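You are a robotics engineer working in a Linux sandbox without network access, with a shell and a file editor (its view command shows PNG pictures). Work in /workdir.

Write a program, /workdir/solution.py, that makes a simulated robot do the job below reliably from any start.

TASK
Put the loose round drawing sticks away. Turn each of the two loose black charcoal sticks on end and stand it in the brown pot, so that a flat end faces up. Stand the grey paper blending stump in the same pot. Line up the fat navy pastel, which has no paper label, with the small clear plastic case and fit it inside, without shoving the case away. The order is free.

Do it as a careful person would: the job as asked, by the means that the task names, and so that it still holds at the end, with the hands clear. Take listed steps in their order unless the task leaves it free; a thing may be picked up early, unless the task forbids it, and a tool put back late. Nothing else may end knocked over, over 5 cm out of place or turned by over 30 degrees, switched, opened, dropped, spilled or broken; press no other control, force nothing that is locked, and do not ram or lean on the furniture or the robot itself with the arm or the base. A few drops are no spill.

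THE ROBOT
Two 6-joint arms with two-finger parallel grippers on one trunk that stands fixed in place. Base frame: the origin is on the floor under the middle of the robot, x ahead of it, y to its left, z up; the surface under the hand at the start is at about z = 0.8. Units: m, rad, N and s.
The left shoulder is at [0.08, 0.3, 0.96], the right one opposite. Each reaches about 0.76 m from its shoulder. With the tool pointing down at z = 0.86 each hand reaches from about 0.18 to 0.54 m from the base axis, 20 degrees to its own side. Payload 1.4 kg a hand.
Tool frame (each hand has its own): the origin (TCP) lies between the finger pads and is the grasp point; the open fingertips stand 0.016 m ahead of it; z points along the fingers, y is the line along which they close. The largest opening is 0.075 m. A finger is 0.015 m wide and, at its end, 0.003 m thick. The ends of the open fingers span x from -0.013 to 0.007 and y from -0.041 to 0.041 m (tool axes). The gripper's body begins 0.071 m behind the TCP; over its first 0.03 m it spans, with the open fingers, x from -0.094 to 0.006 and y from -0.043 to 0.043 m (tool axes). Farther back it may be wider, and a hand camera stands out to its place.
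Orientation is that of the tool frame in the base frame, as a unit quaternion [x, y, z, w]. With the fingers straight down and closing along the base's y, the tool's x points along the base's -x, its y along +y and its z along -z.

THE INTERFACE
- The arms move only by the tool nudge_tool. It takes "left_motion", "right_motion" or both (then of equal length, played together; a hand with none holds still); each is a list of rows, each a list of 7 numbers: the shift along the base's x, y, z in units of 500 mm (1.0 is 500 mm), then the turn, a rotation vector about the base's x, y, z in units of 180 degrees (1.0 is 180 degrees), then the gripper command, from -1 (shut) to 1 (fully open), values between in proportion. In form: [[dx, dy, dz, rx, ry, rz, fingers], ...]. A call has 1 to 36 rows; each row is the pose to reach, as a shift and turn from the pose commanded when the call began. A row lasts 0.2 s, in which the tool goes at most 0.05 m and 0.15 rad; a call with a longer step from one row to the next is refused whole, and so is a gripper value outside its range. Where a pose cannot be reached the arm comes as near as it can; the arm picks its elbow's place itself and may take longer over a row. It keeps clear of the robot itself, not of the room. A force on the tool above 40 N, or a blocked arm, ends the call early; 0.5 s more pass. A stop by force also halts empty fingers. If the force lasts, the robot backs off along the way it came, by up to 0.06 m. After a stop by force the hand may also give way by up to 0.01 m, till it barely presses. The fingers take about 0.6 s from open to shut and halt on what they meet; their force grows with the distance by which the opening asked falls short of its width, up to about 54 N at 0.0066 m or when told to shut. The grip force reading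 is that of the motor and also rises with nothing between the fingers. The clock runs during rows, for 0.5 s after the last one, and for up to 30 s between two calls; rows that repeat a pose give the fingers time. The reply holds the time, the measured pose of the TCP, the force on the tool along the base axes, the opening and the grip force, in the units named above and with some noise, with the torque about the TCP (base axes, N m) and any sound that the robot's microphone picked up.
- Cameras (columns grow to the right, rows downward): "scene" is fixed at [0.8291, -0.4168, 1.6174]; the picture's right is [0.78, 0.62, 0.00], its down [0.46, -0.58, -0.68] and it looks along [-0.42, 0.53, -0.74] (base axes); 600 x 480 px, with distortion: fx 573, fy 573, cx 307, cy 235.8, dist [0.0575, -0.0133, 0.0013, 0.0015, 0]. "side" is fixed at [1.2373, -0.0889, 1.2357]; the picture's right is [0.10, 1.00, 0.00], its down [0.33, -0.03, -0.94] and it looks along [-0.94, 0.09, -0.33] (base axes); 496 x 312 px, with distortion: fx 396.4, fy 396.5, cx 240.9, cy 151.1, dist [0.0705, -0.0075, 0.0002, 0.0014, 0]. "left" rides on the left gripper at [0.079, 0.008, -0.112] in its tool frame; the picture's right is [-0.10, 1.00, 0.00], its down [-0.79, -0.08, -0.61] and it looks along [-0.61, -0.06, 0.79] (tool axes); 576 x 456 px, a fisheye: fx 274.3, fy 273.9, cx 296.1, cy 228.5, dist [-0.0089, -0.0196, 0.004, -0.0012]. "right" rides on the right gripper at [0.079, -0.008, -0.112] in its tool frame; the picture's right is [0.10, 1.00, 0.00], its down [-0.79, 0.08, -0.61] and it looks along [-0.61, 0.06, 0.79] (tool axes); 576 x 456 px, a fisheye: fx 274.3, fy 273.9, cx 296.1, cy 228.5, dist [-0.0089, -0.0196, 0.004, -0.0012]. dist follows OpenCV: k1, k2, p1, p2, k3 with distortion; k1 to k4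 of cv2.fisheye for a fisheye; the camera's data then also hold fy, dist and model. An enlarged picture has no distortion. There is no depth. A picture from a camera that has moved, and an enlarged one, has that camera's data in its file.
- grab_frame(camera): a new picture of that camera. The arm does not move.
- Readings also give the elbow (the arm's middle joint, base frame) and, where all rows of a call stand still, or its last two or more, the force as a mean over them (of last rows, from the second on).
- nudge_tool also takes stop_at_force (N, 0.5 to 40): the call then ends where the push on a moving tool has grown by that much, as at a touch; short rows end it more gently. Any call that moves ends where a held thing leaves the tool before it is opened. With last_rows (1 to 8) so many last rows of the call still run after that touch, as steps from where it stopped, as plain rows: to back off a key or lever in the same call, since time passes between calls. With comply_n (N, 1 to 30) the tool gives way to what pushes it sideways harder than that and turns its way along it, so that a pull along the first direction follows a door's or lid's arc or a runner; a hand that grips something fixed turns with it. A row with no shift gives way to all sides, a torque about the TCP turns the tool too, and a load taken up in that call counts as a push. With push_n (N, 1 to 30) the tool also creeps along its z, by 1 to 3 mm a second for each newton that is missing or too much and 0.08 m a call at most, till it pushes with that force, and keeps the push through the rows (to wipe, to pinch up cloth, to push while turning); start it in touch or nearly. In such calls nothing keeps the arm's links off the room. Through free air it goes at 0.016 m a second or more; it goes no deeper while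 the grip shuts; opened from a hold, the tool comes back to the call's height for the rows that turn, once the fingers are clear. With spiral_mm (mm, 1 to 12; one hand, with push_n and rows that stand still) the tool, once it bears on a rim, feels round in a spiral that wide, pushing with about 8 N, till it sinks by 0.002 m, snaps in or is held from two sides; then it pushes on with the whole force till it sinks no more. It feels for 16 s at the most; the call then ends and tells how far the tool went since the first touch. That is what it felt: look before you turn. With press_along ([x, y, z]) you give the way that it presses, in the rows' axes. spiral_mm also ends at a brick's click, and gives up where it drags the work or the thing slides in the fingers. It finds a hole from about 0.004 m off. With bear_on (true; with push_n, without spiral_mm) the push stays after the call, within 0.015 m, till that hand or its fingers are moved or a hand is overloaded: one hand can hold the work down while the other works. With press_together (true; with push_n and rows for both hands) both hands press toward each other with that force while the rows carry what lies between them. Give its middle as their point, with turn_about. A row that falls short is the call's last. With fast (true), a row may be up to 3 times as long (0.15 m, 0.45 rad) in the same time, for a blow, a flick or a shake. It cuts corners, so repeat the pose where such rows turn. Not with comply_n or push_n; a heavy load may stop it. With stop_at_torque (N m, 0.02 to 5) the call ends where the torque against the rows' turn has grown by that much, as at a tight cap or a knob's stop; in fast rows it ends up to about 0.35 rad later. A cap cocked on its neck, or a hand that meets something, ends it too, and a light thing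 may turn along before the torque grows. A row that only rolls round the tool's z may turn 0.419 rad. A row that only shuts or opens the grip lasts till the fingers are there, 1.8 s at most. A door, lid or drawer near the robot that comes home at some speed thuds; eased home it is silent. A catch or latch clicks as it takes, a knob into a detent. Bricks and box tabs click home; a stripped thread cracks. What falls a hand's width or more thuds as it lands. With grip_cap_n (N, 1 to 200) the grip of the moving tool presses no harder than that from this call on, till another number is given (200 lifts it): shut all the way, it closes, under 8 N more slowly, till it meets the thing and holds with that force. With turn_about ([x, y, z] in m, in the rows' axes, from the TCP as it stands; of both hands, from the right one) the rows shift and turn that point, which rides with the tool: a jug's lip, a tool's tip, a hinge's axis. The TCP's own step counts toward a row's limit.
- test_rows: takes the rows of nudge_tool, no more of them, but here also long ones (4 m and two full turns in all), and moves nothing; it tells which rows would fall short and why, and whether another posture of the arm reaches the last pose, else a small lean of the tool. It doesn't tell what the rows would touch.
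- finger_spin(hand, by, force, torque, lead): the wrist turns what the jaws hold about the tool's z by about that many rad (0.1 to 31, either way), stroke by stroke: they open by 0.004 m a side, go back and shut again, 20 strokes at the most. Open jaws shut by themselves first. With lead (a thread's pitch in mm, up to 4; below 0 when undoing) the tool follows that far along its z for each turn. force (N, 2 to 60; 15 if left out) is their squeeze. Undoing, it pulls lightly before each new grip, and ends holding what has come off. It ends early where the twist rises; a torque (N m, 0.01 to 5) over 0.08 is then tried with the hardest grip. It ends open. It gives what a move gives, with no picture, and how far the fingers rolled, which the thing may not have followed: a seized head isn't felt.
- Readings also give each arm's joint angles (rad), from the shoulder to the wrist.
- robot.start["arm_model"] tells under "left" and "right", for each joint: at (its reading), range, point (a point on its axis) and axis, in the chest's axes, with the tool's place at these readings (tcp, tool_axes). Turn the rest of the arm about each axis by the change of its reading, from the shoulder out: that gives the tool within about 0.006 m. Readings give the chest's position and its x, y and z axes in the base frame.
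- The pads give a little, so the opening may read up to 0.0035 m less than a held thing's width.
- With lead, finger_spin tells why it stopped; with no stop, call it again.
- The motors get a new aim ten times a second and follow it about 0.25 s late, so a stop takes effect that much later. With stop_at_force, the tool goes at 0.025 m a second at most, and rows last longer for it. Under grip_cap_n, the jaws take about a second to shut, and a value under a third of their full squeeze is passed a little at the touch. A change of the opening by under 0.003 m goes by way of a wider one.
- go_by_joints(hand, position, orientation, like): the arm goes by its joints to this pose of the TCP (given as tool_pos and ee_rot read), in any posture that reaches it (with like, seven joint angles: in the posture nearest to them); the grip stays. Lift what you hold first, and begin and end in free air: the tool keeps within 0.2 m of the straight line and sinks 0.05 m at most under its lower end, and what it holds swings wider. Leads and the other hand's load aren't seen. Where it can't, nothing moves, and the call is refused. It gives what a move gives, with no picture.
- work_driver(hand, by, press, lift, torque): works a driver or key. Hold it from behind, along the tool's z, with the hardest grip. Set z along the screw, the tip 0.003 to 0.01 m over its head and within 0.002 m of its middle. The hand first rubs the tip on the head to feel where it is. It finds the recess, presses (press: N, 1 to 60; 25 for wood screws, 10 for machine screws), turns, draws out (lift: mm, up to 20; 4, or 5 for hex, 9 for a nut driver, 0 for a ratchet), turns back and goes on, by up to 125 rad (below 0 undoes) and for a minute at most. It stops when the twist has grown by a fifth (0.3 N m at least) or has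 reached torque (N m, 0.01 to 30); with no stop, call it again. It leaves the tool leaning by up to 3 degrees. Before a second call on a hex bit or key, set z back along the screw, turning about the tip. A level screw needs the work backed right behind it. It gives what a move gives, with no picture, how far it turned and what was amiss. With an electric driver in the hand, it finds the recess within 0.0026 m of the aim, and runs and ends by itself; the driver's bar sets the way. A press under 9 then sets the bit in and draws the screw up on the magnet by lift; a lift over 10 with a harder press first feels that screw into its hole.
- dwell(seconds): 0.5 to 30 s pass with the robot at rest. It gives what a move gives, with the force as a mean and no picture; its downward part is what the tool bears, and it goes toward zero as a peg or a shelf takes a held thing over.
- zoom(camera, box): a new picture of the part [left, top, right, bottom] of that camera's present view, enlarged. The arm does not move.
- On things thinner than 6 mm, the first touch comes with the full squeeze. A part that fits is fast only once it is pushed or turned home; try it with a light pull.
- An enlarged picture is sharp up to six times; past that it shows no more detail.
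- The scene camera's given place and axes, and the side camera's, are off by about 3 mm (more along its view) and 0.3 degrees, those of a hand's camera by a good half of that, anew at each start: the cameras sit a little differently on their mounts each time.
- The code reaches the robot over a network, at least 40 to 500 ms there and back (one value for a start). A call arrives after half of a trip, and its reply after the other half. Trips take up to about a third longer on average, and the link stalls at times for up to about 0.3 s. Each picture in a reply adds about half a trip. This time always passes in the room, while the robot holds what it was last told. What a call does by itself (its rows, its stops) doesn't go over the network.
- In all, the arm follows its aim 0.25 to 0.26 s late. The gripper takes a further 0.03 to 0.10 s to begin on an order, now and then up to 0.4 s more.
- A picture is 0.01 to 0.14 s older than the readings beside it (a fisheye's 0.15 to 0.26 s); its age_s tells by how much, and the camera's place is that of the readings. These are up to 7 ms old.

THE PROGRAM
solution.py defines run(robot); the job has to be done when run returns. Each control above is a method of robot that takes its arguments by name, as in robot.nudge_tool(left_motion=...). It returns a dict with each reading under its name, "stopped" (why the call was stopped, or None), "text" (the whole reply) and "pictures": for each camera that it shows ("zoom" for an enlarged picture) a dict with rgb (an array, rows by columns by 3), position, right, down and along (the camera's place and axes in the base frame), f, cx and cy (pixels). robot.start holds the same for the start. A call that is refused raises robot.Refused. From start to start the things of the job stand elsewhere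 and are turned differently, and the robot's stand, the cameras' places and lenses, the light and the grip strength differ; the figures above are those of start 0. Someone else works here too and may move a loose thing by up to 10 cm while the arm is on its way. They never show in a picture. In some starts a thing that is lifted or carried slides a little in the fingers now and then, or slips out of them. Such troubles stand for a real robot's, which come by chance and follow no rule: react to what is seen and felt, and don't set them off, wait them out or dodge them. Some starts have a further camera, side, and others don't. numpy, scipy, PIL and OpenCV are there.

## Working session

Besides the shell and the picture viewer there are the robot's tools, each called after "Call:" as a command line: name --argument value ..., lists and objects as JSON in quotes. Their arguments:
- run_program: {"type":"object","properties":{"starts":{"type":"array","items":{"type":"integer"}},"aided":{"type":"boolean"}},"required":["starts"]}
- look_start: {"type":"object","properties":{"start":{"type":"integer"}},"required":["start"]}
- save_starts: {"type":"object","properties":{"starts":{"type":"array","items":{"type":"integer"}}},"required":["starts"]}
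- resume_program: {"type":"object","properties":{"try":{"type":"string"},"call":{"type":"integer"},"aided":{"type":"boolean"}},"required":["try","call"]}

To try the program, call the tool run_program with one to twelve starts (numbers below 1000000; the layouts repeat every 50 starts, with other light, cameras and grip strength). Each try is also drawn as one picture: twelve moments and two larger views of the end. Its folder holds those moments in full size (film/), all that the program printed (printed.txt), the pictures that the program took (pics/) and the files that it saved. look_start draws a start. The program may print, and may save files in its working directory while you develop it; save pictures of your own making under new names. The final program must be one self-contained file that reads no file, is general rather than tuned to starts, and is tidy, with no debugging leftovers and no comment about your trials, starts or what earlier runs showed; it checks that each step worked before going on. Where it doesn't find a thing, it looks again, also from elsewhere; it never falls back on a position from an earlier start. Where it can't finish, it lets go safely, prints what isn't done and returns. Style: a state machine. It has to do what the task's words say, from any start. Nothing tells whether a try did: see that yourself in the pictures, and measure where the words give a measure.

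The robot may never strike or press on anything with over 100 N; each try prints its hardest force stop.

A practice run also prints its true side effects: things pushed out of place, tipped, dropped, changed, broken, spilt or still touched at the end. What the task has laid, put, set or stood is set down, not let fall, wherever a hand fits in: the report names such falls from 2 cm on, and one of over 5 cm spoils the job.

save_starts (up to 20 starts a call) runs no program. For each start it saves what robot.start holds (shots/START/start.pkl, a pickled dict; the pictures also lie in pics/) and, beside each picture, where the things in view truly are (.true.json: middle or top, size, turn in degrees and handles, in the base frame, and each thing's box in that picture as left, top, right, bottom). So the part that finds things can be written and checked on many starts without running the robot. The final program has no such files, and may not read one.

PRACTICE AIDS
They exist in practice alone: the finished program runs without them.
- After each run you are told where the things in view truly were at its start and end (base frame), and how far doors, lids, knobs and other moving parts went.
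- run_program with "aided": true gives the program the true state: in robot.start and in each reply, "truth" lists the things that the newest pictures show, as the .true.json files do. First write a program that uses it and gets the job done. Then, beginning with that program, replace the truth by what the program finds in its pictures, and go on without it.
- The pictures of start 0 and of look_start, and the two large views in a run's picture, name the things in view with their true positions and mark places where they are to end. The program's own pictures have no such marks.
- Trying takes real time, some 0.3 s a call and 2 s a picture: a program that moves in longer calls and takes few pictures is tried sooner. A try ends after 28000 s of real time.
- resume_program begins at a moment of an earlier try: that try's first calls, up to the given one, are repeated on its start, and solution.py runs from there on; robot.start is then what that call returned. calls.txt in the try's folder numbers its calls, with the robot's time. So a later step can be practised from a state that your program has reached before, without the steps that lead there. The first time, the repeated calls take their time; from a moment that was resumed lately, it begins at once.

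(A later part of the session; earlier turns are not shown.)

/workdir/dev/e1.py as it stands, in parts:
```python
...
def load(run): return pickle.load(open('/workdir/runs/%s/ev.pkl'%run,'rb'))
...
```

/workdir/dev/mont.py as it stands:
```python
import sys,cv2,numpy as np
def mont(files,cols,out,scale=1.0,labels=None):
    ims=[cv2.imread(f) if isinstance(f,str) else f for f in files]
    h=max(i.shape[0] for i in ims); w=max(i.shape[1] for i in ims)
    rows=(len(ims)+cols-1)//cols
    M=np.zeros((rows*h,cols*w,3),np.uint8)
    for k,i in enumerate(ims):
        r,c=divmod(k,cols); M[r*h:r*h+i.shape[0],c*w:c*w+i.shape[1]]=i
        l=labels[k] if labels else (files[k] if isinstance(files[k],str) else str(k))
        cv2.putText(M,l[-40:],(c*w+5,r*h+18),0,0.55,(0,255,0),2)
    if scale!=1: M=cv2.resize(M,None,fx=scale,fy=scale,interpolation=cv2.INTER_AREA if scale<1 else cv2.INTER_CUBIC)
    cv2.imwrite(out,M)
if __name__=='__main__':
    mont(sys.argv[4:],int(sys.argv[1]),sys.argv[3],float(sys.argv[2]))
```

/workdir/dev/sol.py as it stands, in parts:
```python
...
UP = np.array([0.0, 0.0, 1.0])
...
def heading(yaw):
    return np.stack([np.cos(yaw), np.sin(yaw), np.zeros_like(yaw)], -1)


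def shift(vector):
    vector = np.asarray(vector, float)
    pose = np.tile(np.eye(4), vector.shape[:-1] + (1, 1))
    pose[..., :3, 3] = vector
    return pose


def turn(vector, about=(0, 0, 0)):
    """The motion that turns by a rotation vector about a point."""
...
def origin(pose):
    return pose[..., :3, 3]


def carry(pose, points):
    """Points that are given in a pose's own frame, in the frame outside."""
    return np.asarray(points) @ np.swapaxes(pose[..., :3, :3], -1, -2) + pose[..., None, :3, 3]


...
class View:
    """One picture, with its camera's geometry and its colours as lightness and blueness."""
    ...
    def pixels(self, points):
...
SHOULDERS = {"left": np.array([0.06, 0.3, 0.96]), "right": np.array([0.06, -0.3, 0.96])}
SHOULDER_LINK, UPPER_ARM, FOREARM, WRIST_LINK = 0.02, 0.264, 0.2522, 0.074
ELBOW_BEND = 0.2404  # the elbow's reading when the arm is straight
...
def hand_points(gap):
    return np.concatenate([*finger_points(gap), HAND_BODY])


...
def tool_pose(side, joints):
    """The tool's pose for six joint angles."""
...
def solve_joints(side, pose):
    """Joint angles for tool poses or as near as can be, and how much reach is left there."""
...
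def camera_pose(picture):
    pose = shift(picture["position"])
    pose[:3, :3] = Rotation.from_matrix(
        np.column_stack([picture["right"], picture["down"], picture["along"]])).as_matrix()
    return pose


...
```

View /tmp/e.png

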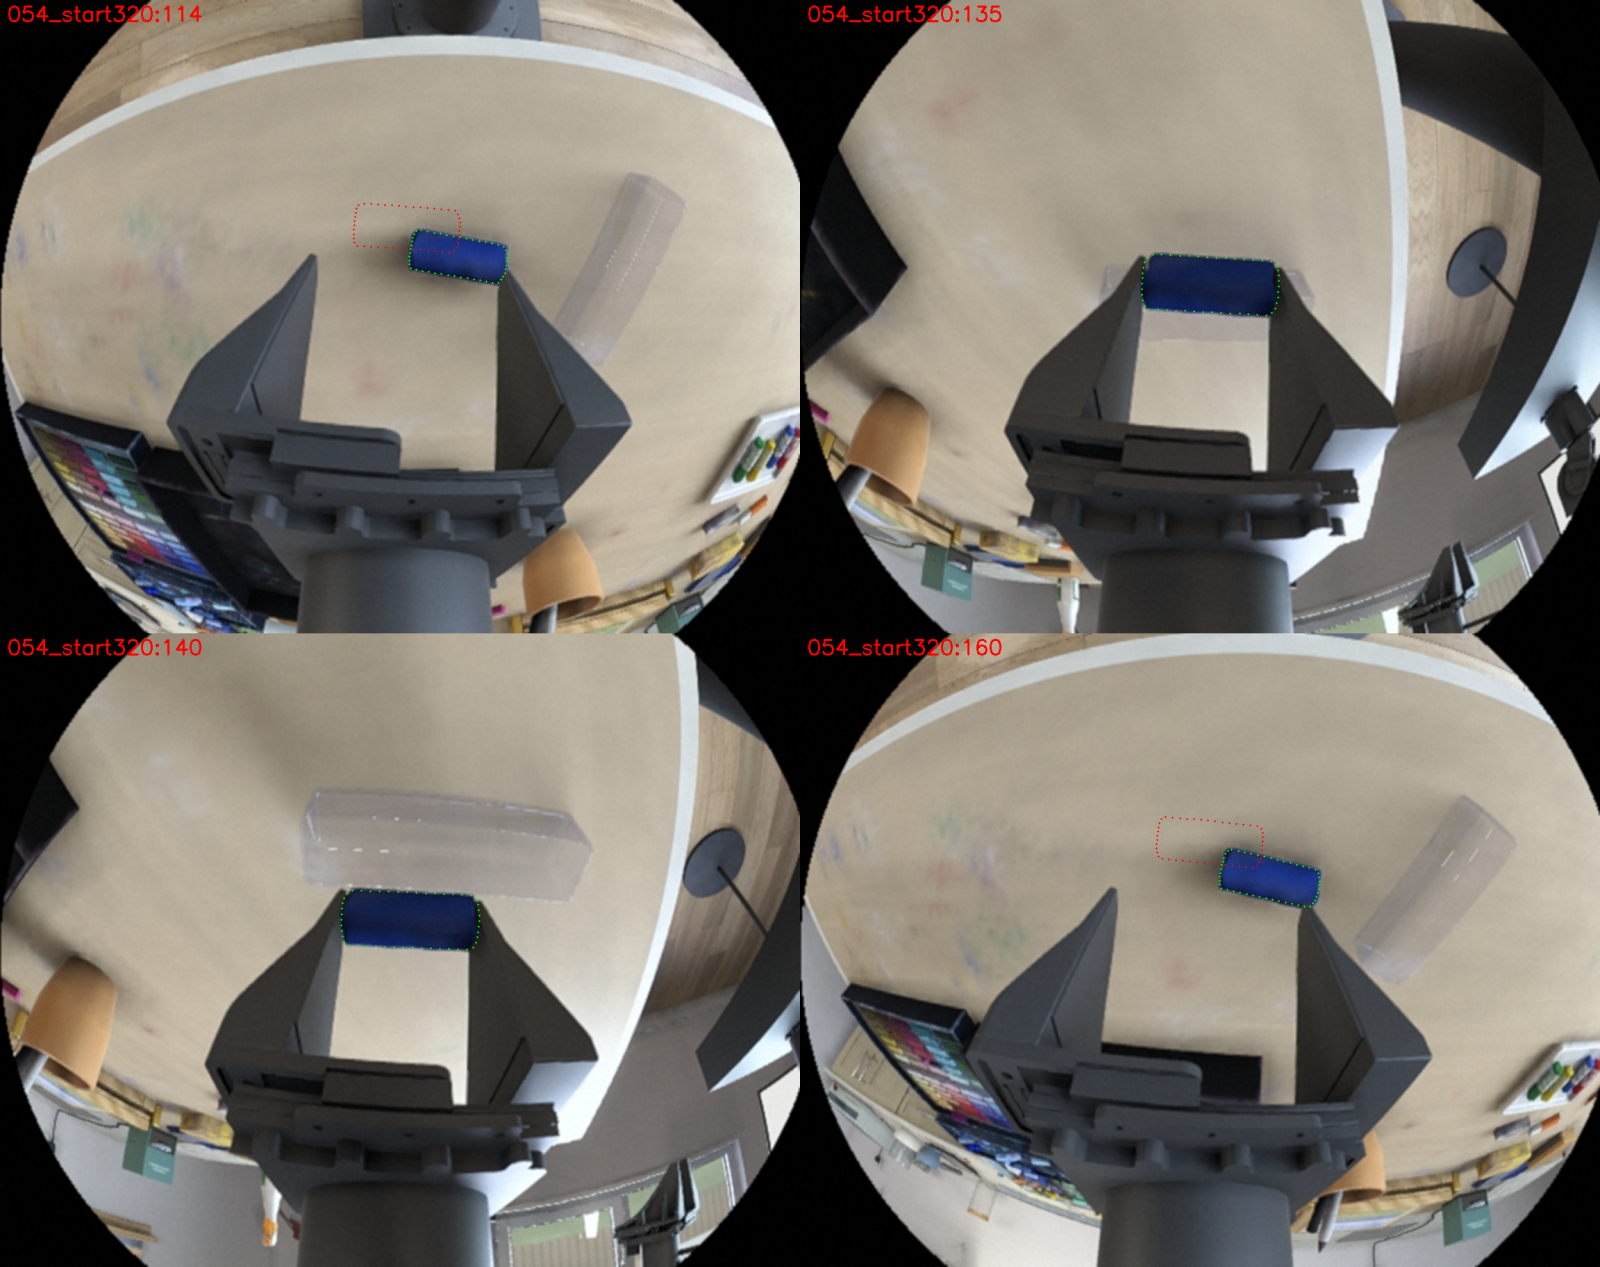

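View /workdir/runs/054_start320/film.png

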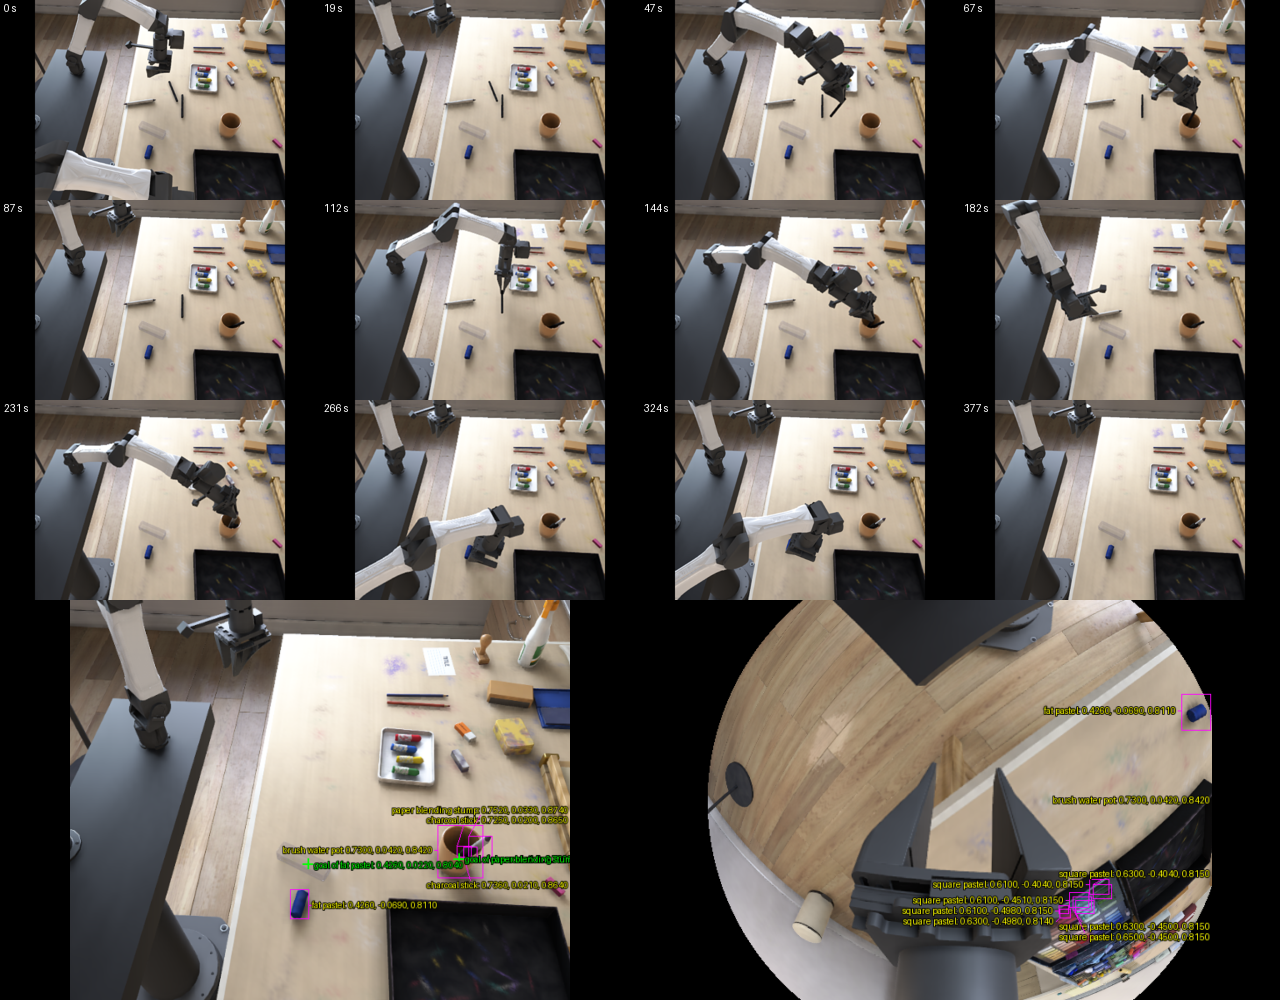

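```bash
cd /workdir; cat dev/sol.py > solution.py; cat >> solution.py <<'EOF'


def run(robot):
    np.set_printoptions(precision=3, suppress=True, linewidth=200)
    def rep(tag, r):
        p = [t for t in r.get("truth", []) if t["name"] == "fat pastel"]
        print(tag, np.array(r["right_tool_pos"]), np.array(r["right_joint angles"]), np.array(r["right_ft_force"]), np.array(r["right_torque"]), p and p[0]["centre"], r.get("stopped"))
        pose = shift(r["right_tool_pos"]) @ turn(Rotation.from_quat(r["right_ee_rot"]).as_rotvec())
        print("    mine", solve_joints("right", pose)[0], [x for x in r.get("text", "").split("\n") if not x.startswith(("left_", "right_", "time", "chest", "truth"))][:3])
    rep("start", robot.start)
    for k in range(6):
        r = robot.nudge_tool(right_motion=[[0, 0, 0.01, 0, 0, 0, -1], [0, 0, 0.02, 0, 0, 0, -1], [0, 0, 0.02, 0, 0, 0, -1]], grip_cap_n=20)
        g = robot.grab_frame(camera="right"); r["truth"] = g.get("truth", [])
        rep("up", r)
    for k in range(5):
        r = robot.nudge_tool(right_motion=[[0, 0, -0.01, 0, 0, 0, -1], [0, 0, -0.02, 0, 0, 0, -1], [0, 0, -0.02, 0, 0, 0, -1]], grip_cap_n=20)
        g = robot.grab_frame(camera="right"); r["truth"] = g.get("truth", [])
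        rep("down", r)
EOF
```

```text
(no output)
```

Call:
resume_program --try "054_start320" --call 131 --aided true

```text
start 320: the program ran to its end; ended at 320 s after 22 calls; force stops 0; side effects: jumbo navy is still touched; picture: runs/055_start320/film.png
truly, at the start (base frame, m): charcoal stick middle [0.55, 0.16, 0.805], turned -90.0 degrees; brush water pot middle [0.73, 0.042, 0.842], turned -101.0 degrees; charcoal stick middle [0.507, 0.241, 0.805], turned -71.0 degrees; paper blending stump middle [0.361, 0.168, 0.807], turned -167.0 degrees; fat pastel middle [0.422, -0.07, 0.811], turned 79.0 degrees; clear case top [0.428, 0.024, 0.804], turned 157.0 degrees; square pastel middle [0.61, -0.404, 0.815], turned -90.0 degrees; green working pastel middle [0.644, 0.277, 0.812], turned -7.0 degrees; blue working pastel middle [0.644, 0.349, 0.812], turned -7.0 degrees; pastel dish middle [0.65, 0.33, 0.807], turned -94.0 degrees; yellow working pastel middle [0.656, 0.313, 0.812], turned -1.0 degrees; square pastel middle [0.61, -0.451, 0.815], turned -90.0 degrees; red working pastel middle [0.656, 0.385, 0.812], turned -1.0 degrees; square pastel middle [0.63, -0.45, 0.815], turned -90.0 degrees; clear pastel case middle [0.428, 0.024, 0.813], turned 157.0 degrees; square pastel middle [0.61, -0.498, 0.815], turned -89.0 degrees
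truly, at the end (base frame, m): charcoal stick middle [0.725, 0.02, 0.865], turned 97.0 degrees; brush water pot middle [0.73, 0.042, 0.842], turned -101.0 degrees; charcoal stick middle [0.736, 0.021, 0.864], turned 99.0 degrees; paper blending stump middle [0.752, 0.033, 0.874], turned -48.0 degrees; fat pastel middle [0.422, -0.07, 0.818], turned 78.0 degrees; clear case top [0.428, 0.024, 0.804], turned 157.0 degrees; clear pastel case middle [0.428, 0.024, 0.813], turned 157.0 degrees; big box lid middle [0.744, -0.207, 0.823], turned -90.0 degrees; square pastel middle [0.61, -0.404, 0.815], turned -90.0 degrees; square pastel middle [0.63, -0.404, 0.815], turned -89.0 degrees; green working pastel middle [0.644, 0.277, 0.812], turned -7.0 degrees; square pastel middle [0.61, -0.451, 0.815], turned -90.0 degrees; square pastel middle [0.63, -0.45, 0.815], turned -90.0 degrees; square pastel middle [0.65, -0.45, 0.815], turned -90.0 degrees; yellow working pastel middle [0.656, 0.313, 0.812], turned -1.0 degrees
 -0.044  0.828] [0.522 0.997 0.    0.974 1.248 1.506 0.791] [-2.8 -1.5 -2. ] [ 0.06 -0.08  0.  ] [0.419, -0.07, 0.821] None
    mine [0.522 0.997 0.976 1.246 0.064 0.792] ["right joints allow a turn about the tool's z of: [1.222, -2.967]"]
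up [ 0.43  -0.038  0.837] [0.522 0.991 0.    0.942 1.244 1.506 0.792] [-7.  -3.5 -2.7] [ 0.18 -0.27  0.  ] [0.428, -0.066, 0.828] None
    mine [0.522 0.99  0.945 1.243 0.067 0.791] ["right joints allow a turn about the tool's z of: [1.222, -2.967]"]
up [ 0.437 -0.035  0.845] [0.522 0.986 0.    0.916 1.243 1.506 0.791] [-1.  -0.5 -2.2] [ 0.31 -0.44 -0.02] [0.435, -0.063, 0.833] None
    mine [0.522 0.988 0.914 1.245 0.065 0.791] ["right joints allow a turn about the tool's z of: [1.222, -2.967]"]
up [ 0.446 -0.03   0.854] [0.52  0.977 0.    0.888 1.239 1.506 0.791] [-5.7 -2.4 -3.7] [ 0.47 -0.73  0.  ] [0.443, -0.059, 0.84] None
    mine [0.52  0.98  0.886 1.24  0.066 0.791] ["right joints allow a turn about the tool's z of: [1.222, -2.967]"]
up [ 0.455 -0.025  0.867] [0.522 0.97  0.    0.852 1.234 1.506 0.791] [-4.9 -3.1 -4.5] [ 0.62 -0.92 -0.02] [0.453, -0.054, 0.85] None
    mine [0.521 0.971 0.85  1.234 0.065 0.791] ["right joints allow a turn about the tool's z of: [1.222, -2.967]"]
down [ 0.448 -0.028  0.858] [0.524 0.977 0.    0.878 1.237 1.506 0.792] [-12.7  -7.3  -4.3] [ 0.51 -0.83  0.01] [0.446, -0.057, 0.843] None
    mine [0.523 0.976 0.879 1.236 0.065 0.792] ["right joints allow a turn about the tool's z of: [1.222, -2.967]"]
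down [ 0.441 -0.033  0.849] [0.522 0.984 0.    0.902 1.243 1.506 0.791] [ 0.7  1.7 -0.9] [ 0.33 -0.45 -0.01] [0.439, -0.061, 0.836] None
    mine [0.522 0.985 0.9   1.243 0.063 0.791] ["right joints allow a turn about the tool's z of: [1.222, -2.967]"]
down [ 0.435 -0.036  0.842] [0.522 0.99  0.    0.923 1.244 1.506 0.791] [ 0.2 -0.6 -1. ] [ 0.22 -0.28  0.01] [0.433, -0.064, 0.831] None
    mine [0.522 0.989 0.925 1.241 0.064 0.79 ] ["right joints allow a turn about the tool's z of: [1.222, -2.967]"]
down [ 0.427 -0.041  0.832] [0.522 0.997 0.    0.955 1.246 1.506 0.792] [2.7 1.7 0.2] [ 0.07 -0.07 -0.02] [0.424, -0.068, 0.823] None
    mine [0.522 0.998 0.952 1.248 0.064 0.791] ["right joints allow a turn about the tool's z of: [1.222, -2.967]"]
down [ 0.425 -0.042  0.826] [0.522 1.002 0.    0.972 1.234 1.506 0.792] [1.3 0.9 0.7] [0.01 0.03 0.02] [0.422, -0.07, 0.818] None
    mine [0.522 1.004 0.968 1.236 0.064 0.791] ["right joints allow a turn about the tool's z of: [1.222, -2.967]"]
```

Call:
save_starts --starts '[320,317,401,411]'

```text
shots/320: start.pkl, pics/000_scene.true.json, pics/000_right.true.json, pics/000_left.true.json, pics/000_side.true.json
shots/317: start.pkl, pics/000_scene.true.json, pics/000_right.true.json, pics/000_left.true.json, pics/000_side.true.json
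shots/401: start.pkl, pics/000_scene.true.json, pics/000_right.true.json, pics/000_left.true.json, pics/000_side.true.json
shots/411: start.pkl, pics/000_scene.true.json, pics/000_right.true.json, pics/000_left.true.json, pics/000_side.true.json
```

```bash
cd /workdir/dev; cat > j1.py <<'EOF'
from e1 import *
import glob,json,os
np.set_printoptions(precision=3,suppress=True,linewidth=200)
for s in (320,317,401,411):
    st=pickle.load(open('/workdir/shots/%d/start.pkl'%s,'rb'))
    m=st['arm_model']['right']
    print(s,st['right_joint angles'],st['left_joint angles'],st['right_tool_pos'])
    js=m['joints'] if isinstance(m,dict) and 'joints' in m else m
    print('   ',[j['range'] for j in js])
st=pickle.load(open('/workdir/shots/317/start.pkl','rb'))
mount={}
for side in SHOULDERS:
    rd=shift(st[side+'_tool_pos'])@turn(Rotation.from_quat(st[side+'_ee_rot']).as_rotvec())
    mount[side]=np.linalg.inv(camera_pose(st['pictures'][side]))@rd
rows=[]
for run in sorted(glob.glob('/workdir/runs/0*')):
    if int(run.split('/')[-1][:3]) not in (18,19,20,21,22,32,38,54): continue
    for side in SHOULDERS:
        J=[]
        for f in sorted(glob.glob(run+'/pics/*_%s.json'%side)):
            d=json.load(open(f))
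            J.append(solve_joints(side,camera_pose(d)@mount[side])[0])
        if len(J)>2:
            J=np.array(J); i=np.argmax(J[:,3]); rows.append((J[i,3],run.split('/')[-1],side,J[i]))
rows.sort(key=lambda r:-r[0])
for r in rows[:25]: print('%.3f'%r[0],*r[1:])
print(np.histogram([r[0] for r in rows],np.arange(0.9,1.61,0.05)))
EOF
python j1.py
```

```text
320 [0.003, 0.459, 0.0, 1.628, 1.04, 1.564, -0.005] [0.003, 0.466, 0.0, 1.628, 1.042, 1.58, -0.003] [0.3992, -0.2976, 0.8869]Traceback (most recent call last):
  File "/workdir/dev/j1.py", line 9, in <module>
    print('   ',[j['range'] for j in js])
                 ~^^^^^^^^^
TypeError: string indices must be integers, not 'str'
```

```bash
cd /workdir/dev; python - <<'EOF'
import pickle
for s in (320,317):
    st=pickle.load(open('/workdir/shots/%d/start.pkl'%s,'rb'))
    print(s,st['arm_model']['right'])
EOF
sed -i "/js=m\['joints'\]/d; /j\['range'\]/d" j1.py; python j1.py
```

```text
320 {'at': [0.00367, 0.45902, 0.0, 1.62822, 1.04022, 1.56312, -0.00559], 'range': [[-2.58309, 3.01942], [-1.53589, 2.05949], [0.0, 0.0], [0.03491, 3.05433], [-1.53589, 1.53589], [0.03491, 3.10669], [-2.05949, 2.05949]], 'point': [[0.06, -0.3, -0.0409], [0.08, -0.2999, 0.0], [0.08, -0.2999, 0.0], [0.197, -0.2995, 0.2367], [0.4396, -0.2986, 0.1679], [0.4802, -0.2985, 0.0944], [0.4412, -0.2983, 0.0586]], 'axis': [[0.0, 0.0, 1.0], [-0.0037, 1.0, 0.0], [0.0, 0.0, 0.0], [-0.0037, 1.0, 0.0], [-0.0037, 1.0, 0.0], [-0.9999, -0.0037, -0.0141], [0.0141, 0.0078, -0.9999]], 'slides': [False, False, False, False, False, False, False], 'tcp': [0.399, -0.2977, -0.073], 'tool_axes': [[-0.9999, -0.0092, -0.0142], [-0.0093, 0.9999, 0.0077], [0.0141, 0.0078, -0.9999]]}
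317 {'at': [0.00367, 0.46862, 0.0, 1.62857, 1.04772, 1.57743, -0.00593], 'range': [[-2.58309, 3.01942], [-1.53589, 2.05949], [0.0, 0.0], [0.03491, 3.05433], [-1.53589, 1.53589], [0.03491, 3.10669], [-2.05949, 2.05949]], 'point': [[0.06, -0.3, -0.0409], [0.08, -0.2999, 0.0], [0.08, -0.2999, 0.0], [0.1992, -0.2995, 0.2355], [0.4412, -0.2986, 0.1643], [0.4805, -0.2985, 0.0902], [0.4408, -0.2989, 0.055]], 'axis': [[0.0, 0.0, 1.0], [-0.0036, 1.0, 0.0], [0.0, 0.0, 0.0], [-0.0036, 1.0, 0.0], [-0.0036, 1.0, 0.0], [-1.0, -0.0036, 0.0033], [-0.0033, -0.0066, -1.0]], 'slides': [False, False, False, False, False, False, False], 'tcp': [0.3964, -0.3001, -0.0758], 'tool_axes': [[-1.0, -0.0095, 0.0033], [-0.0095, 0.9999, -0.0066], [-0.0033, -0.0066, -1.0]]}
320 [0.003, 0.459, 0.0, 1.628, 1.04, 1.564, -0.005] [0.003, 0.466, 0.0, 1.628, 1.042, 1.58, -0.003] [0.3992, -0.2976, 0.8869]
317 [0.003, 0.468, 0.0, 1.628, 1.047, 1.578, -0.005] [-0.007, 0.464, 0.0, 1.628, 1.045, 1.564, -0.005] [0.3965, -0.3003, 0.8843]
401 [0.005, 0.469, 0.0, 1.63, 1.058, 1.578, -0.003] [-0.005, 0.466, 0.0, 1.627, 1.044, 1.578, -0.005] [0.394, -0.2998, 0.8843]
411 [-0.005, 0.468, 0.0, 1.627, 1.044, 1.574, -0.005] [0.005, 0.469, 0.0, 1.627, 1.054, 1.562, -0.007] [0.3977, -0.3024, 0.8845]
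1.555 018_start39 left [-0.483  1.222  0.418  1.555 -0.379 -0.319]
1.545 021_start1038 left [-0.132  1.284  0.417  1.545 -0.47  -2.04 ]
1.482 038_start302 left [-0.313  0.986  0.919  1.482 -0.138 -0.162]
1.481 054_start431 left [-0.441  0.994  0.91   1.481 -0.19  -0.158]
1.476 038_start322 left [-0.723  0.933  1.002  1.476  0.029 -0.091]
1.472 019_start31 left [-0.42   0.989  0.881  1.472 -0.232 -0.107]
1.464 054_start418 left [-0.469  1.031  0.824  1.464 -0.205 -0.512]
1.464 021_start1012 left [-0.826  0.987  0.916  1.464  0.162  0.466]
1.456 054_start411 right [ 1.276  1.19   0.474  1.456 -0.256 -1.692]
1.446 021_start1007 left [-0.347  1.028  0.863  1.446  0.287  0.333]
1.434 038_start315 left [-0.77   1.101  0.762  1.434  0.393  1.099]
1.431 022_start116 left [-0.012  1.028  0.853  1.431 -0.294 -1.073]
1.431 038_start304 left [-0.53   0.943  1.002  1.431 -0.156 -0.242]
1.424 021_start1013 left [-0.007  0.837  1.217  1.424 -0.075 -0.233]
1.421 022_start141 left [-0.916  1.072  0.726  1.421  0.329  0.647]
1.417 032_start218 left [-0.457  1.003  0.878  1.417 -0.25  -0.494]
1.416 020_start41 left [-0.916  1.07   0.739  1.416  0.323  0.638]
1.412 038_start324 left [-0.525  0.887  1.11   1.412  0.075  0.112]
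1.411 020_start37 left [-0.509  1.001  0.898  1.411  0.337  0.324]
1.410 019_start24 left [-0.545  0.887  1.112  1.41   0.124  0.085]
1.406 054_start411 left [-0.35   0.856  1.148  1.406 -0.073 -0.087]
1.405 054_start419 left [ 0.023  1.098  0.776  1.405 -0.381 -1.155]
1.404 020_start48 left [-0.252  1.235  0.417  1.404 -0.397 -1.936]
1.402 020_start46 left [-0.257  1.139  0.63   1.402 -0.367 -1.069]
1.399 018_start11 left [-0.343  0.847  1.168  1.399 -0.067 -0.082]
(array([ 0,  0,  9, 13, 10, 25, 31, 20, 25, 20, 15,  7,  1,  1]), array([0.9 , 0.95, 1.  , 1.05, 1.1 , 1.15, 1.2 , 1.25, 1.3 , 1.35, 1.4 , 1.45, 1.5 , 1.55, 1.6 ]))
```

```bash
cd /workdir; cat dev/sol.py > solution.py; cat >> solution.py <<'EOF'


def run(robot):
    np.set_printoptions(precision=3, suppress=True, linewidth=200)
    def rep(tag, r):
        print(tag, np.array(r["right_tool_pos"]), np.array(r["right_joint angles"]), np.array(r["right_torque"]), r.get("stopped"))
    r = robot.nudge_tool(right_motion=[[0, 0, 0.01 * k, 0, 0, 0, -1] for k in range(1, 11)], grip_cap_n=20)
    rep("up", r)
    a = robot.grab_frame(camera="scene")["pictures"]["scene"]["rgb"]
    b = robot.grab_frame(camera="side")["pictures"]["side"]["rgb"]
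    c = robot.zoom(camera="scene", box=[200, 200, 550, 480])["pictures"]["zoom"]["rgb"]
    cv2.imwrite("a.png", a[..., ::-1]); cv2.imwrite("b.png", b[..., ::-1]); cv2.imwrite("c.png", c[..., ::-1])
    for k in range(4):
        r = robot.nudge_tool(right_motion=[[0, 0, 0, 0, 0, 0.03 * j, -1] for j in (1, 2, 3, 3)], grip_cap_n=20)
        rep("roll", r)
EOF
```

```text
(no output)
```

Call:
resume_program --try "054_start320" --call 131 --aided true

```text
start 320: the program ran to its end; ended at 308 s after 8 calls; force stops 1, the hardest at 40 N; side effects: jumbo navy is still touched; picture: runs/057_start320/film.png
truly, at the start (base frame, m): charcoal stick middle [0.55, 0.16, 0.805], turned -90.0 degrees; brush water pot middle [0.73, 0.042, 0.842], turned -101.0 degrees; charcoal stick middle [0.507, 0.241, 0.805], turned -71.0 degrees; paper blending stump middle [0.361, 0.168, 0.807], turned -167.0 degrees; fat pastel middle [0.422, -0.07, 0.811], turned 79.0 degrees; clear case top [0.428, 0.024, 0.804], turned 157.0 degrees; square pastel middle [0.61, -0.404, 0.815], turned -90.0 degrees; green working pastel middle [0.644, 0.277, 0.812], turned -7.0 degrees; blue working pastel middle [0.644, 0.349, 0.812], turned -7.0 degrees; pastel dish middle [0.65, 0.33, 0.807], turned -94.0 degrees; yellow working pastel middle [0.656, 0.313, 0.812], turned -1.0 degrees; square pastel middle [0.61, -0.451, 0.815], turned -90.0 degrees; red working pastel middle [0.656, 0.385, 0.812], turned -1.0 degrees; square pastel middle [0.63, -0.45, 0.815], turned -90.0 degrees; clear pastel case middle [0.428, 0.024, 0.813], turned 157.0 degrees; square pastel middle [0.61, -0.498, 0.815], turned -89.0 degrees
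truly, at the end (base frame, m): charcoal stick middle [0.725, 0.02, 0.865], turned 97.0 degrees; brush water pot middle [0.73, 0.042, 0.842], turned -101.0 degrees; charcoal stick middle [0.736, 0.021, 0.864], turned 99.0 degrees; paper blending stump middle [0.752, 0.033, 0.874], turned -48.0 degrees; fat pastel middle [0.485, -0.031, 0.815], turned 141.0 degrees; clear case top [0.421, 0.032, 0.804], turned 159.0 degrees; clear pastel case middle [0.421, 0.032, 0.813], turned 159.0 degrees; big box lid middle [0.744, -0.207, 0.823], turned -90.0 degrees; green working pastel middle [0.644, 0.277, 0.812], turned -7.0 degrees; yellow working pastel middle [0.656, 0.313, 0.812], turned -1.0 degrees; pastel dish middle [0.65, 0.33, 0.807], turned -94.0 degrees; blue working pastel middle [0.644, 0.349, 0.812], turned -7.0 degrees; rose pastel middle [0.92, 0.0, 0.806], turned -55.0 degrees
up [ 0.448 -0.029  0.857] [0.522 0.977 0.    0.88  1.237 1.506 0.791] [ 0.46 -0.74  0.02] None
roll [ 0.476 -0.013  0.854] [0.546 1.056 0.    0.735 1.185 1.527 0.546] [ 1.03 -1.58 -0.07] None
roll [0.496 0.004 0.858] [0.578 1.1   0.    0.627 1.14  1.552 0.293] [ 1.43 -2.19 -0.01] None
roll [0.508 0.011 0.837] [0.604 1.154 0.    0.609 1.066 1.583 0.094] [-0.08 -0.1   0.03] stopped in row 4 (right hand): the force on the tool passed its limit at 40 N (the readings are from after the stop); the commanded pose is now the measured one
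roll [0.498 0.008 0.841] [ 0.604  1.133  0.     0.632  1.1    1.499 -0.168] [ 0.21 -0.35 -0.01] None
```

```bash
cd /workdir/runs/056_start320; cat printed.txt; python - <<'EOF'
import cv2,numpy as np
ims=[cv2.imread(n+'.png') for n in 'abc']
ims=[cv2.resize(i,None,fx=600/i.shape[0],fy=600/i.shape[0]) for i in ims]
top=np.hstack([ims[0],ims[2]]); b=cv2.copyMakeBorder(ims[1],0,0,0,top.shape[1]-ims[1].shape[1],0)
cv2.imwrite('/tmp/e.png',np.vstack([top,b]))
EOF
```

```text
bash: cd: /workdir/runs/056_start320: No such file or directory
cat: printed.txt: No such file or directory
[ WARN:0@0.009] global loadsave.cpp:275 findDecoder imread_('a.png'): can't open/read file: check file path/integrity
[ WARN:0@0.009] global loadsave.cpp:275 findDecoder imread_('b.png'): can't open/read file: check file path/integrity
[ WARN:0@0.009] global loadsave.cpp:275 findDecoder imread_('c.png'): can't open/read file: check file path/integrity
Traceback (most recent call last):
  File "<stdin>", line 3, in <module>
AttributeError: 'NoneType' object has no attribute 'shape'
```

View /tmp/e.png

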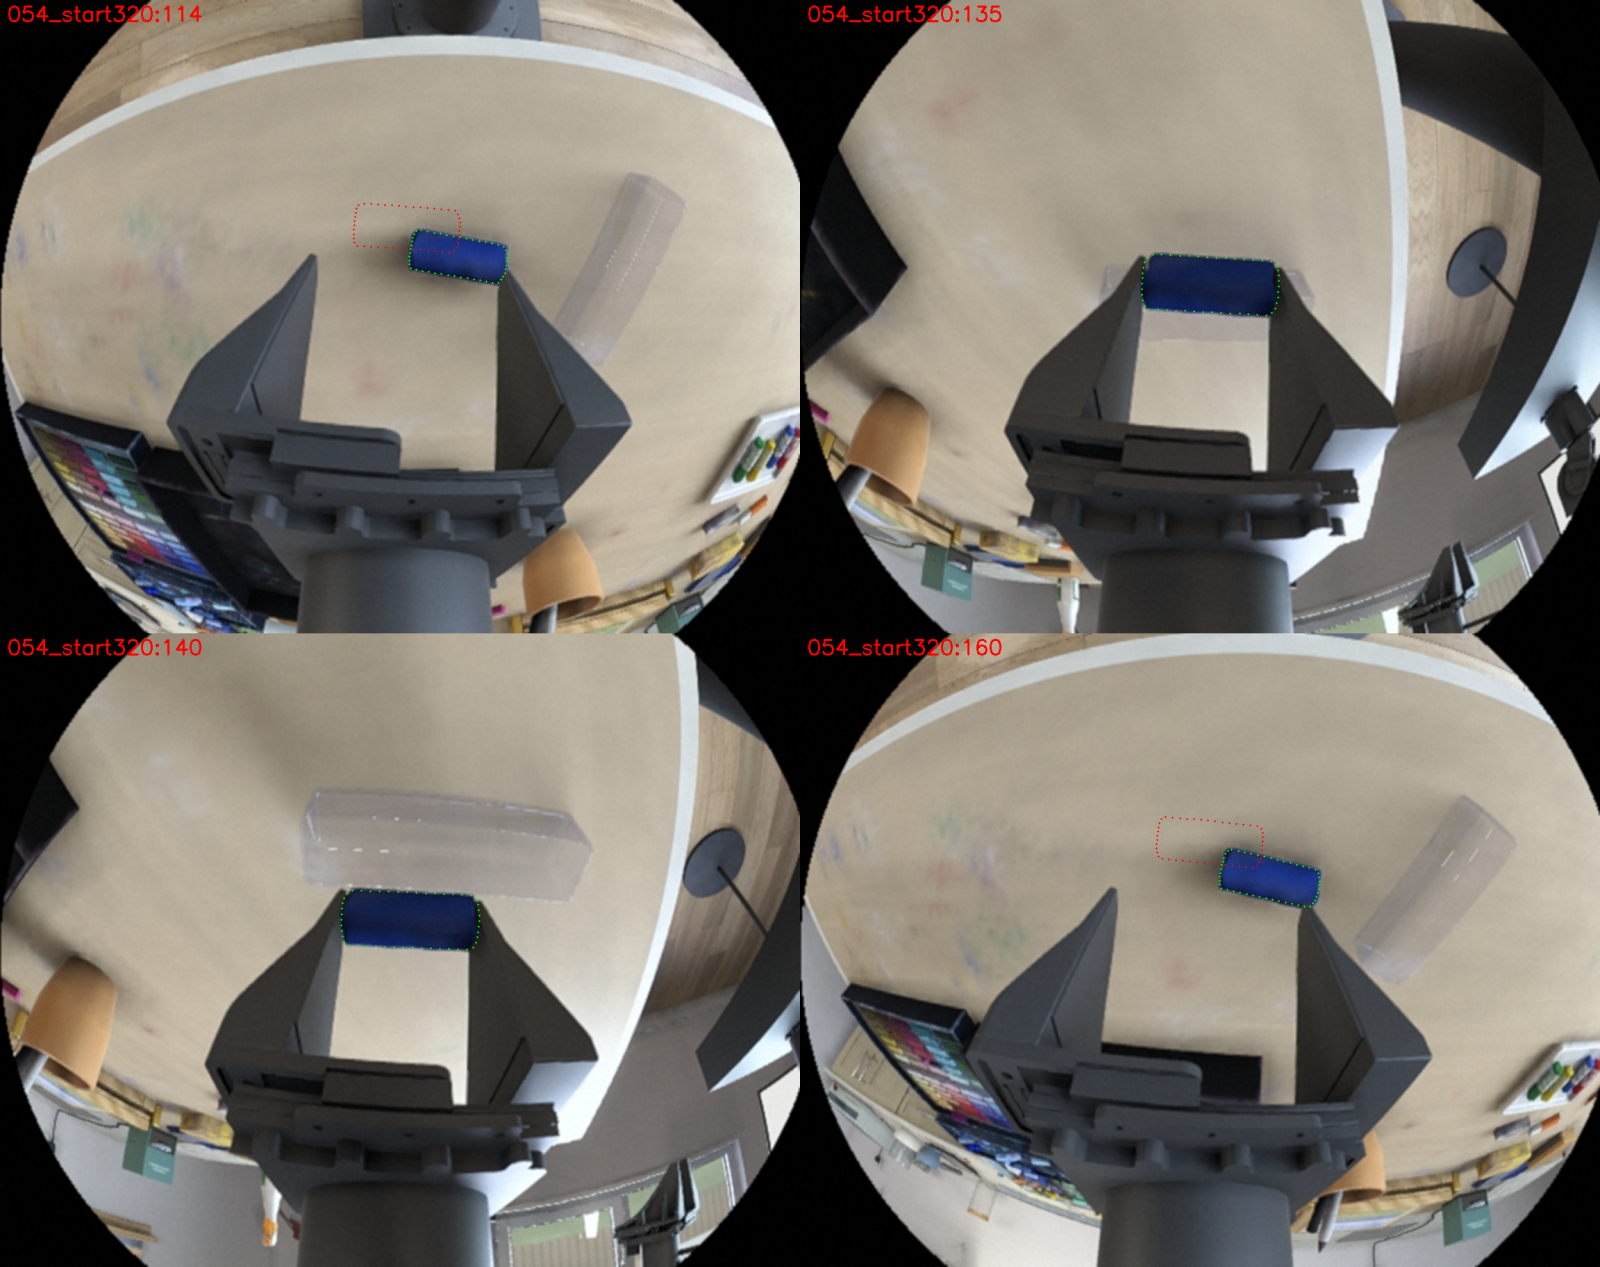

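```bash
cd /workdir/runs/057_start320; python - <<'EOF'
import cv2,numpy as np
ims=[cv2.imread(n+'.png') for n in 'abc']
ims=[cv2.resize(i,None,fx=600/i.shape[0],fy=600/i.shape[0]) for i in ims]
top=np.hstack([ims[0],ims[2]]); b=cv2.copyMakeBorder(ims[1],0,0,0,top.shape[1]-ims[1].shape[1],0)
cv2.imwrite('/tmp/e.png',np.vstack([top,b]))
EOF
```

```text
(no output)
```

View /tmp/e.png

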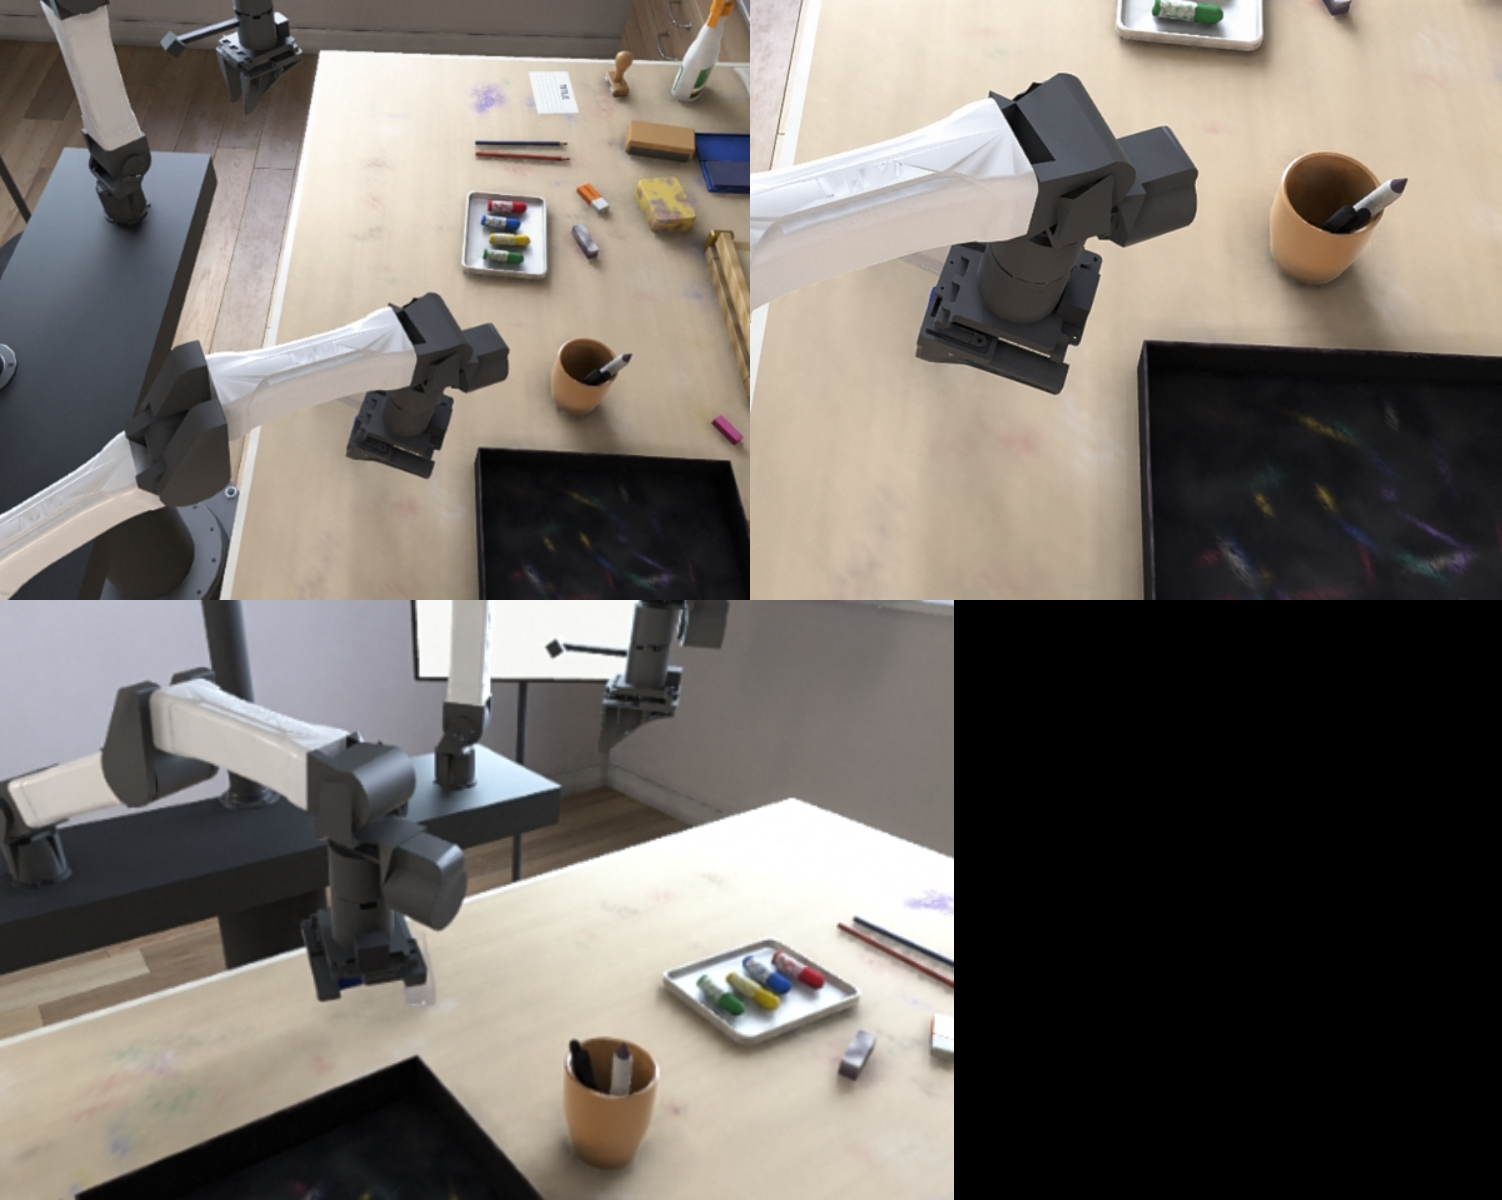

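```bash
cd /workdir/dev; cat > j2.py <<'EOF'
from e1 import *
import glob,json,os
np.set_printoptions(precision=3,suppress=True,linewidth=200)
st=pickle.load(open('/workdir/shots/317/start.pkl','rb'))
mount={}
for side in SHOULDERS:
    rd=shift(st[side+'_tool_pos'])@turn(Rotation.from_quat(st[side+'_ee_rot']).as_rotvec())
    mount[side]=np.linalg.inv(camera_pose(st['pictures'][side]))@rd
rows=[]
for run in sorted(glob.glob('/workdir/runs/0*')):
    if int(run.split('/')[-1][:3]) not in (12,13,14,18,19,20,21,22,32,38,54): continue
    for side in ('right',):
        J=[]
        for f in sorted(glob.glob(run+'/pics/*_%s.json'%side)):
            d=json.load(open(f))
            j=solve_joints(side,camera_pose(d)@mount[side])[0]
            if abs(j[5])<0.9: J.append(j)
        if len(J)>2:
            J=np.array(J); i=np.argmax(J[:,3]); rows.append((J[i,3],run.split('/')[-1],side,J[i]))
rows.sort(key=lambda r:-r[0])
for r in rows[:22]: print('%.3f'%r[0],*r[1:])
EOF
python j2.py; grep -h "swing.* r " ../runs/0{19,20,18}_start20/log.txt 2>/dev/null | head -20; ls -d ../runs/*start20 ../runs/*start[1-9]20 ../runs/*start*70 2>/dev/null
```

```text
1.510 013_start25 right [ 1.004  1.07   0.769  1.51  -0.337 -0.457]
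1.344 020_start37 right [0.512 0.971 0.875 1.344 0.082 0.494]
1.317 021_start1007 right [ 0.714  0.925  0.886  1.317  0.003 -0.866]
1.307 019_start29 right [ 0.371  0.998  0.628  1.307  0.047 -0.21 ]
1.307 038_start304 right [ 0.668  0.912  0.908  1.307 -0.002  0.172]
1.305 019_start19 right [ 0.472  0.924  0.694  1.305  0.076 -0.358]
1.301 014_start25 right [ 0.883  0.846  1.115  1.301 -0.098 -0.69 ]
1.298 018_start25 right [ 0.88   0.843  1.128  1.298 -0.106 -0.697]
1.297 012_start4 right [0.672 0.915 0.915 1.297 0.002 0.197]
1.279 054_start320 right [0.493 0.852 1.05  1.279 0.053 0.65 ]
1.278 038_start320 right [ 0.734  0.894  0.986  1.278  0.075 -0.4  ]
1.268 038_start322 right [ 0.725  0.91   0.796  1.268 -0.112  0.568]
1.264 022_start129 right [ 0.913  0.866  1.006  1.264 -0.002 -0.869]
1.263 021_start1038 right [ 0.185  0.917  0.791  1.263  0.127 -0.654]
1.262 032_start129 right [ 0.904  0.867  1.006  1.262  0.004 -0.869]
1.260 013_start38 right [ 0.183  0.949  0.787  1.26   0.121 -0.634]
1.254 032_start233 right [ 0.702  0.897  0.836  1.254 -0.143  0.741]
1.254 020_start19 right [ 0.472  0.927  0.745  1.254  0.07  -0.344]
1.252 013_start13 right [ 0.775  0.861  1.021  1.252 -0.001 -0.274]
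1.246 012_start7 right [ 0.825  0.853  1.077  1.246 -0.064 -0.884]
1.243 020_start42 right [0.56  0.783 1.261 1.243 0.187 0.709]
1.242 054_start419 right [ 0.467  0.908  0.792  1.242  0.07  -0.344]
../runs/008_start20
../runs/038_start320
../runs/054_start320
../runs/055_start320
../runs/057_start320
```

```bash
cd /workdir/dev; ls ../runs/057_start320/pics; cat > j3.py <<'EOF'
from e1 import *
import json,glob
j=np.array([0.522,0.977,0.88,1.237,0.065,0.791])
out=heading(j[0]); al=lambda a:np.sin(a)*out+np.cos(a)*UP
S=SHOULDERS['right']+SHOULDER_LINK*out; E=S+UPPER_ARM*al(j[1]); P=E+FOREARM*al(j[1]+j[2]-ELBOW_BEND); W=P+WRIST_LINK*al(j[1:4].sum())
T=tool_pose('right',j)
ims=[]
for cam in ('scene','side'):
    f=sorted(glob.glob('../runs/057_start320/pics/*_%s.json'%cam))[-1]; d=json.load(open(f)); d['rgb']=cv2.imread(f[:-4]+'png')[...,::-1]
    v=View(d); s=2.0 if cam=='scene' else 2.4
    img=cv2.resize(np.uint8(255*(d['rgb'][...,::-1]/255.)**0.6),None,fx=s,fy=s,interpolation=cv2.INTER_CUBIC)
    px=np.int32(v.pixels(np.array([S,E,P,W,origin(T@shift([-0.044,0,-0.07])),origin(T)]))*s)
    cv2.polylines(img,[px],False,(0,0,255),1)
    for p in px: cv2.circle(img,tuple(p),4,(0,0,255),-1)
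    for p in v.pixels(carry(T,hand_points(0.052)))*s: cv2.circle(img,tuple(np.int32(p)),2,(0,255,0),-1)
    ims.append(img[300:,:900] if cam=='scene' else img[:660,:700])
cv2.imwrite('/tmp/e.png',np.hstack(ims))
EOF
python j3.py
```

```text
168_scene.json
168_scene.png
169_side.json
169_side.png
170_zoom.json
170_zoom.png
```

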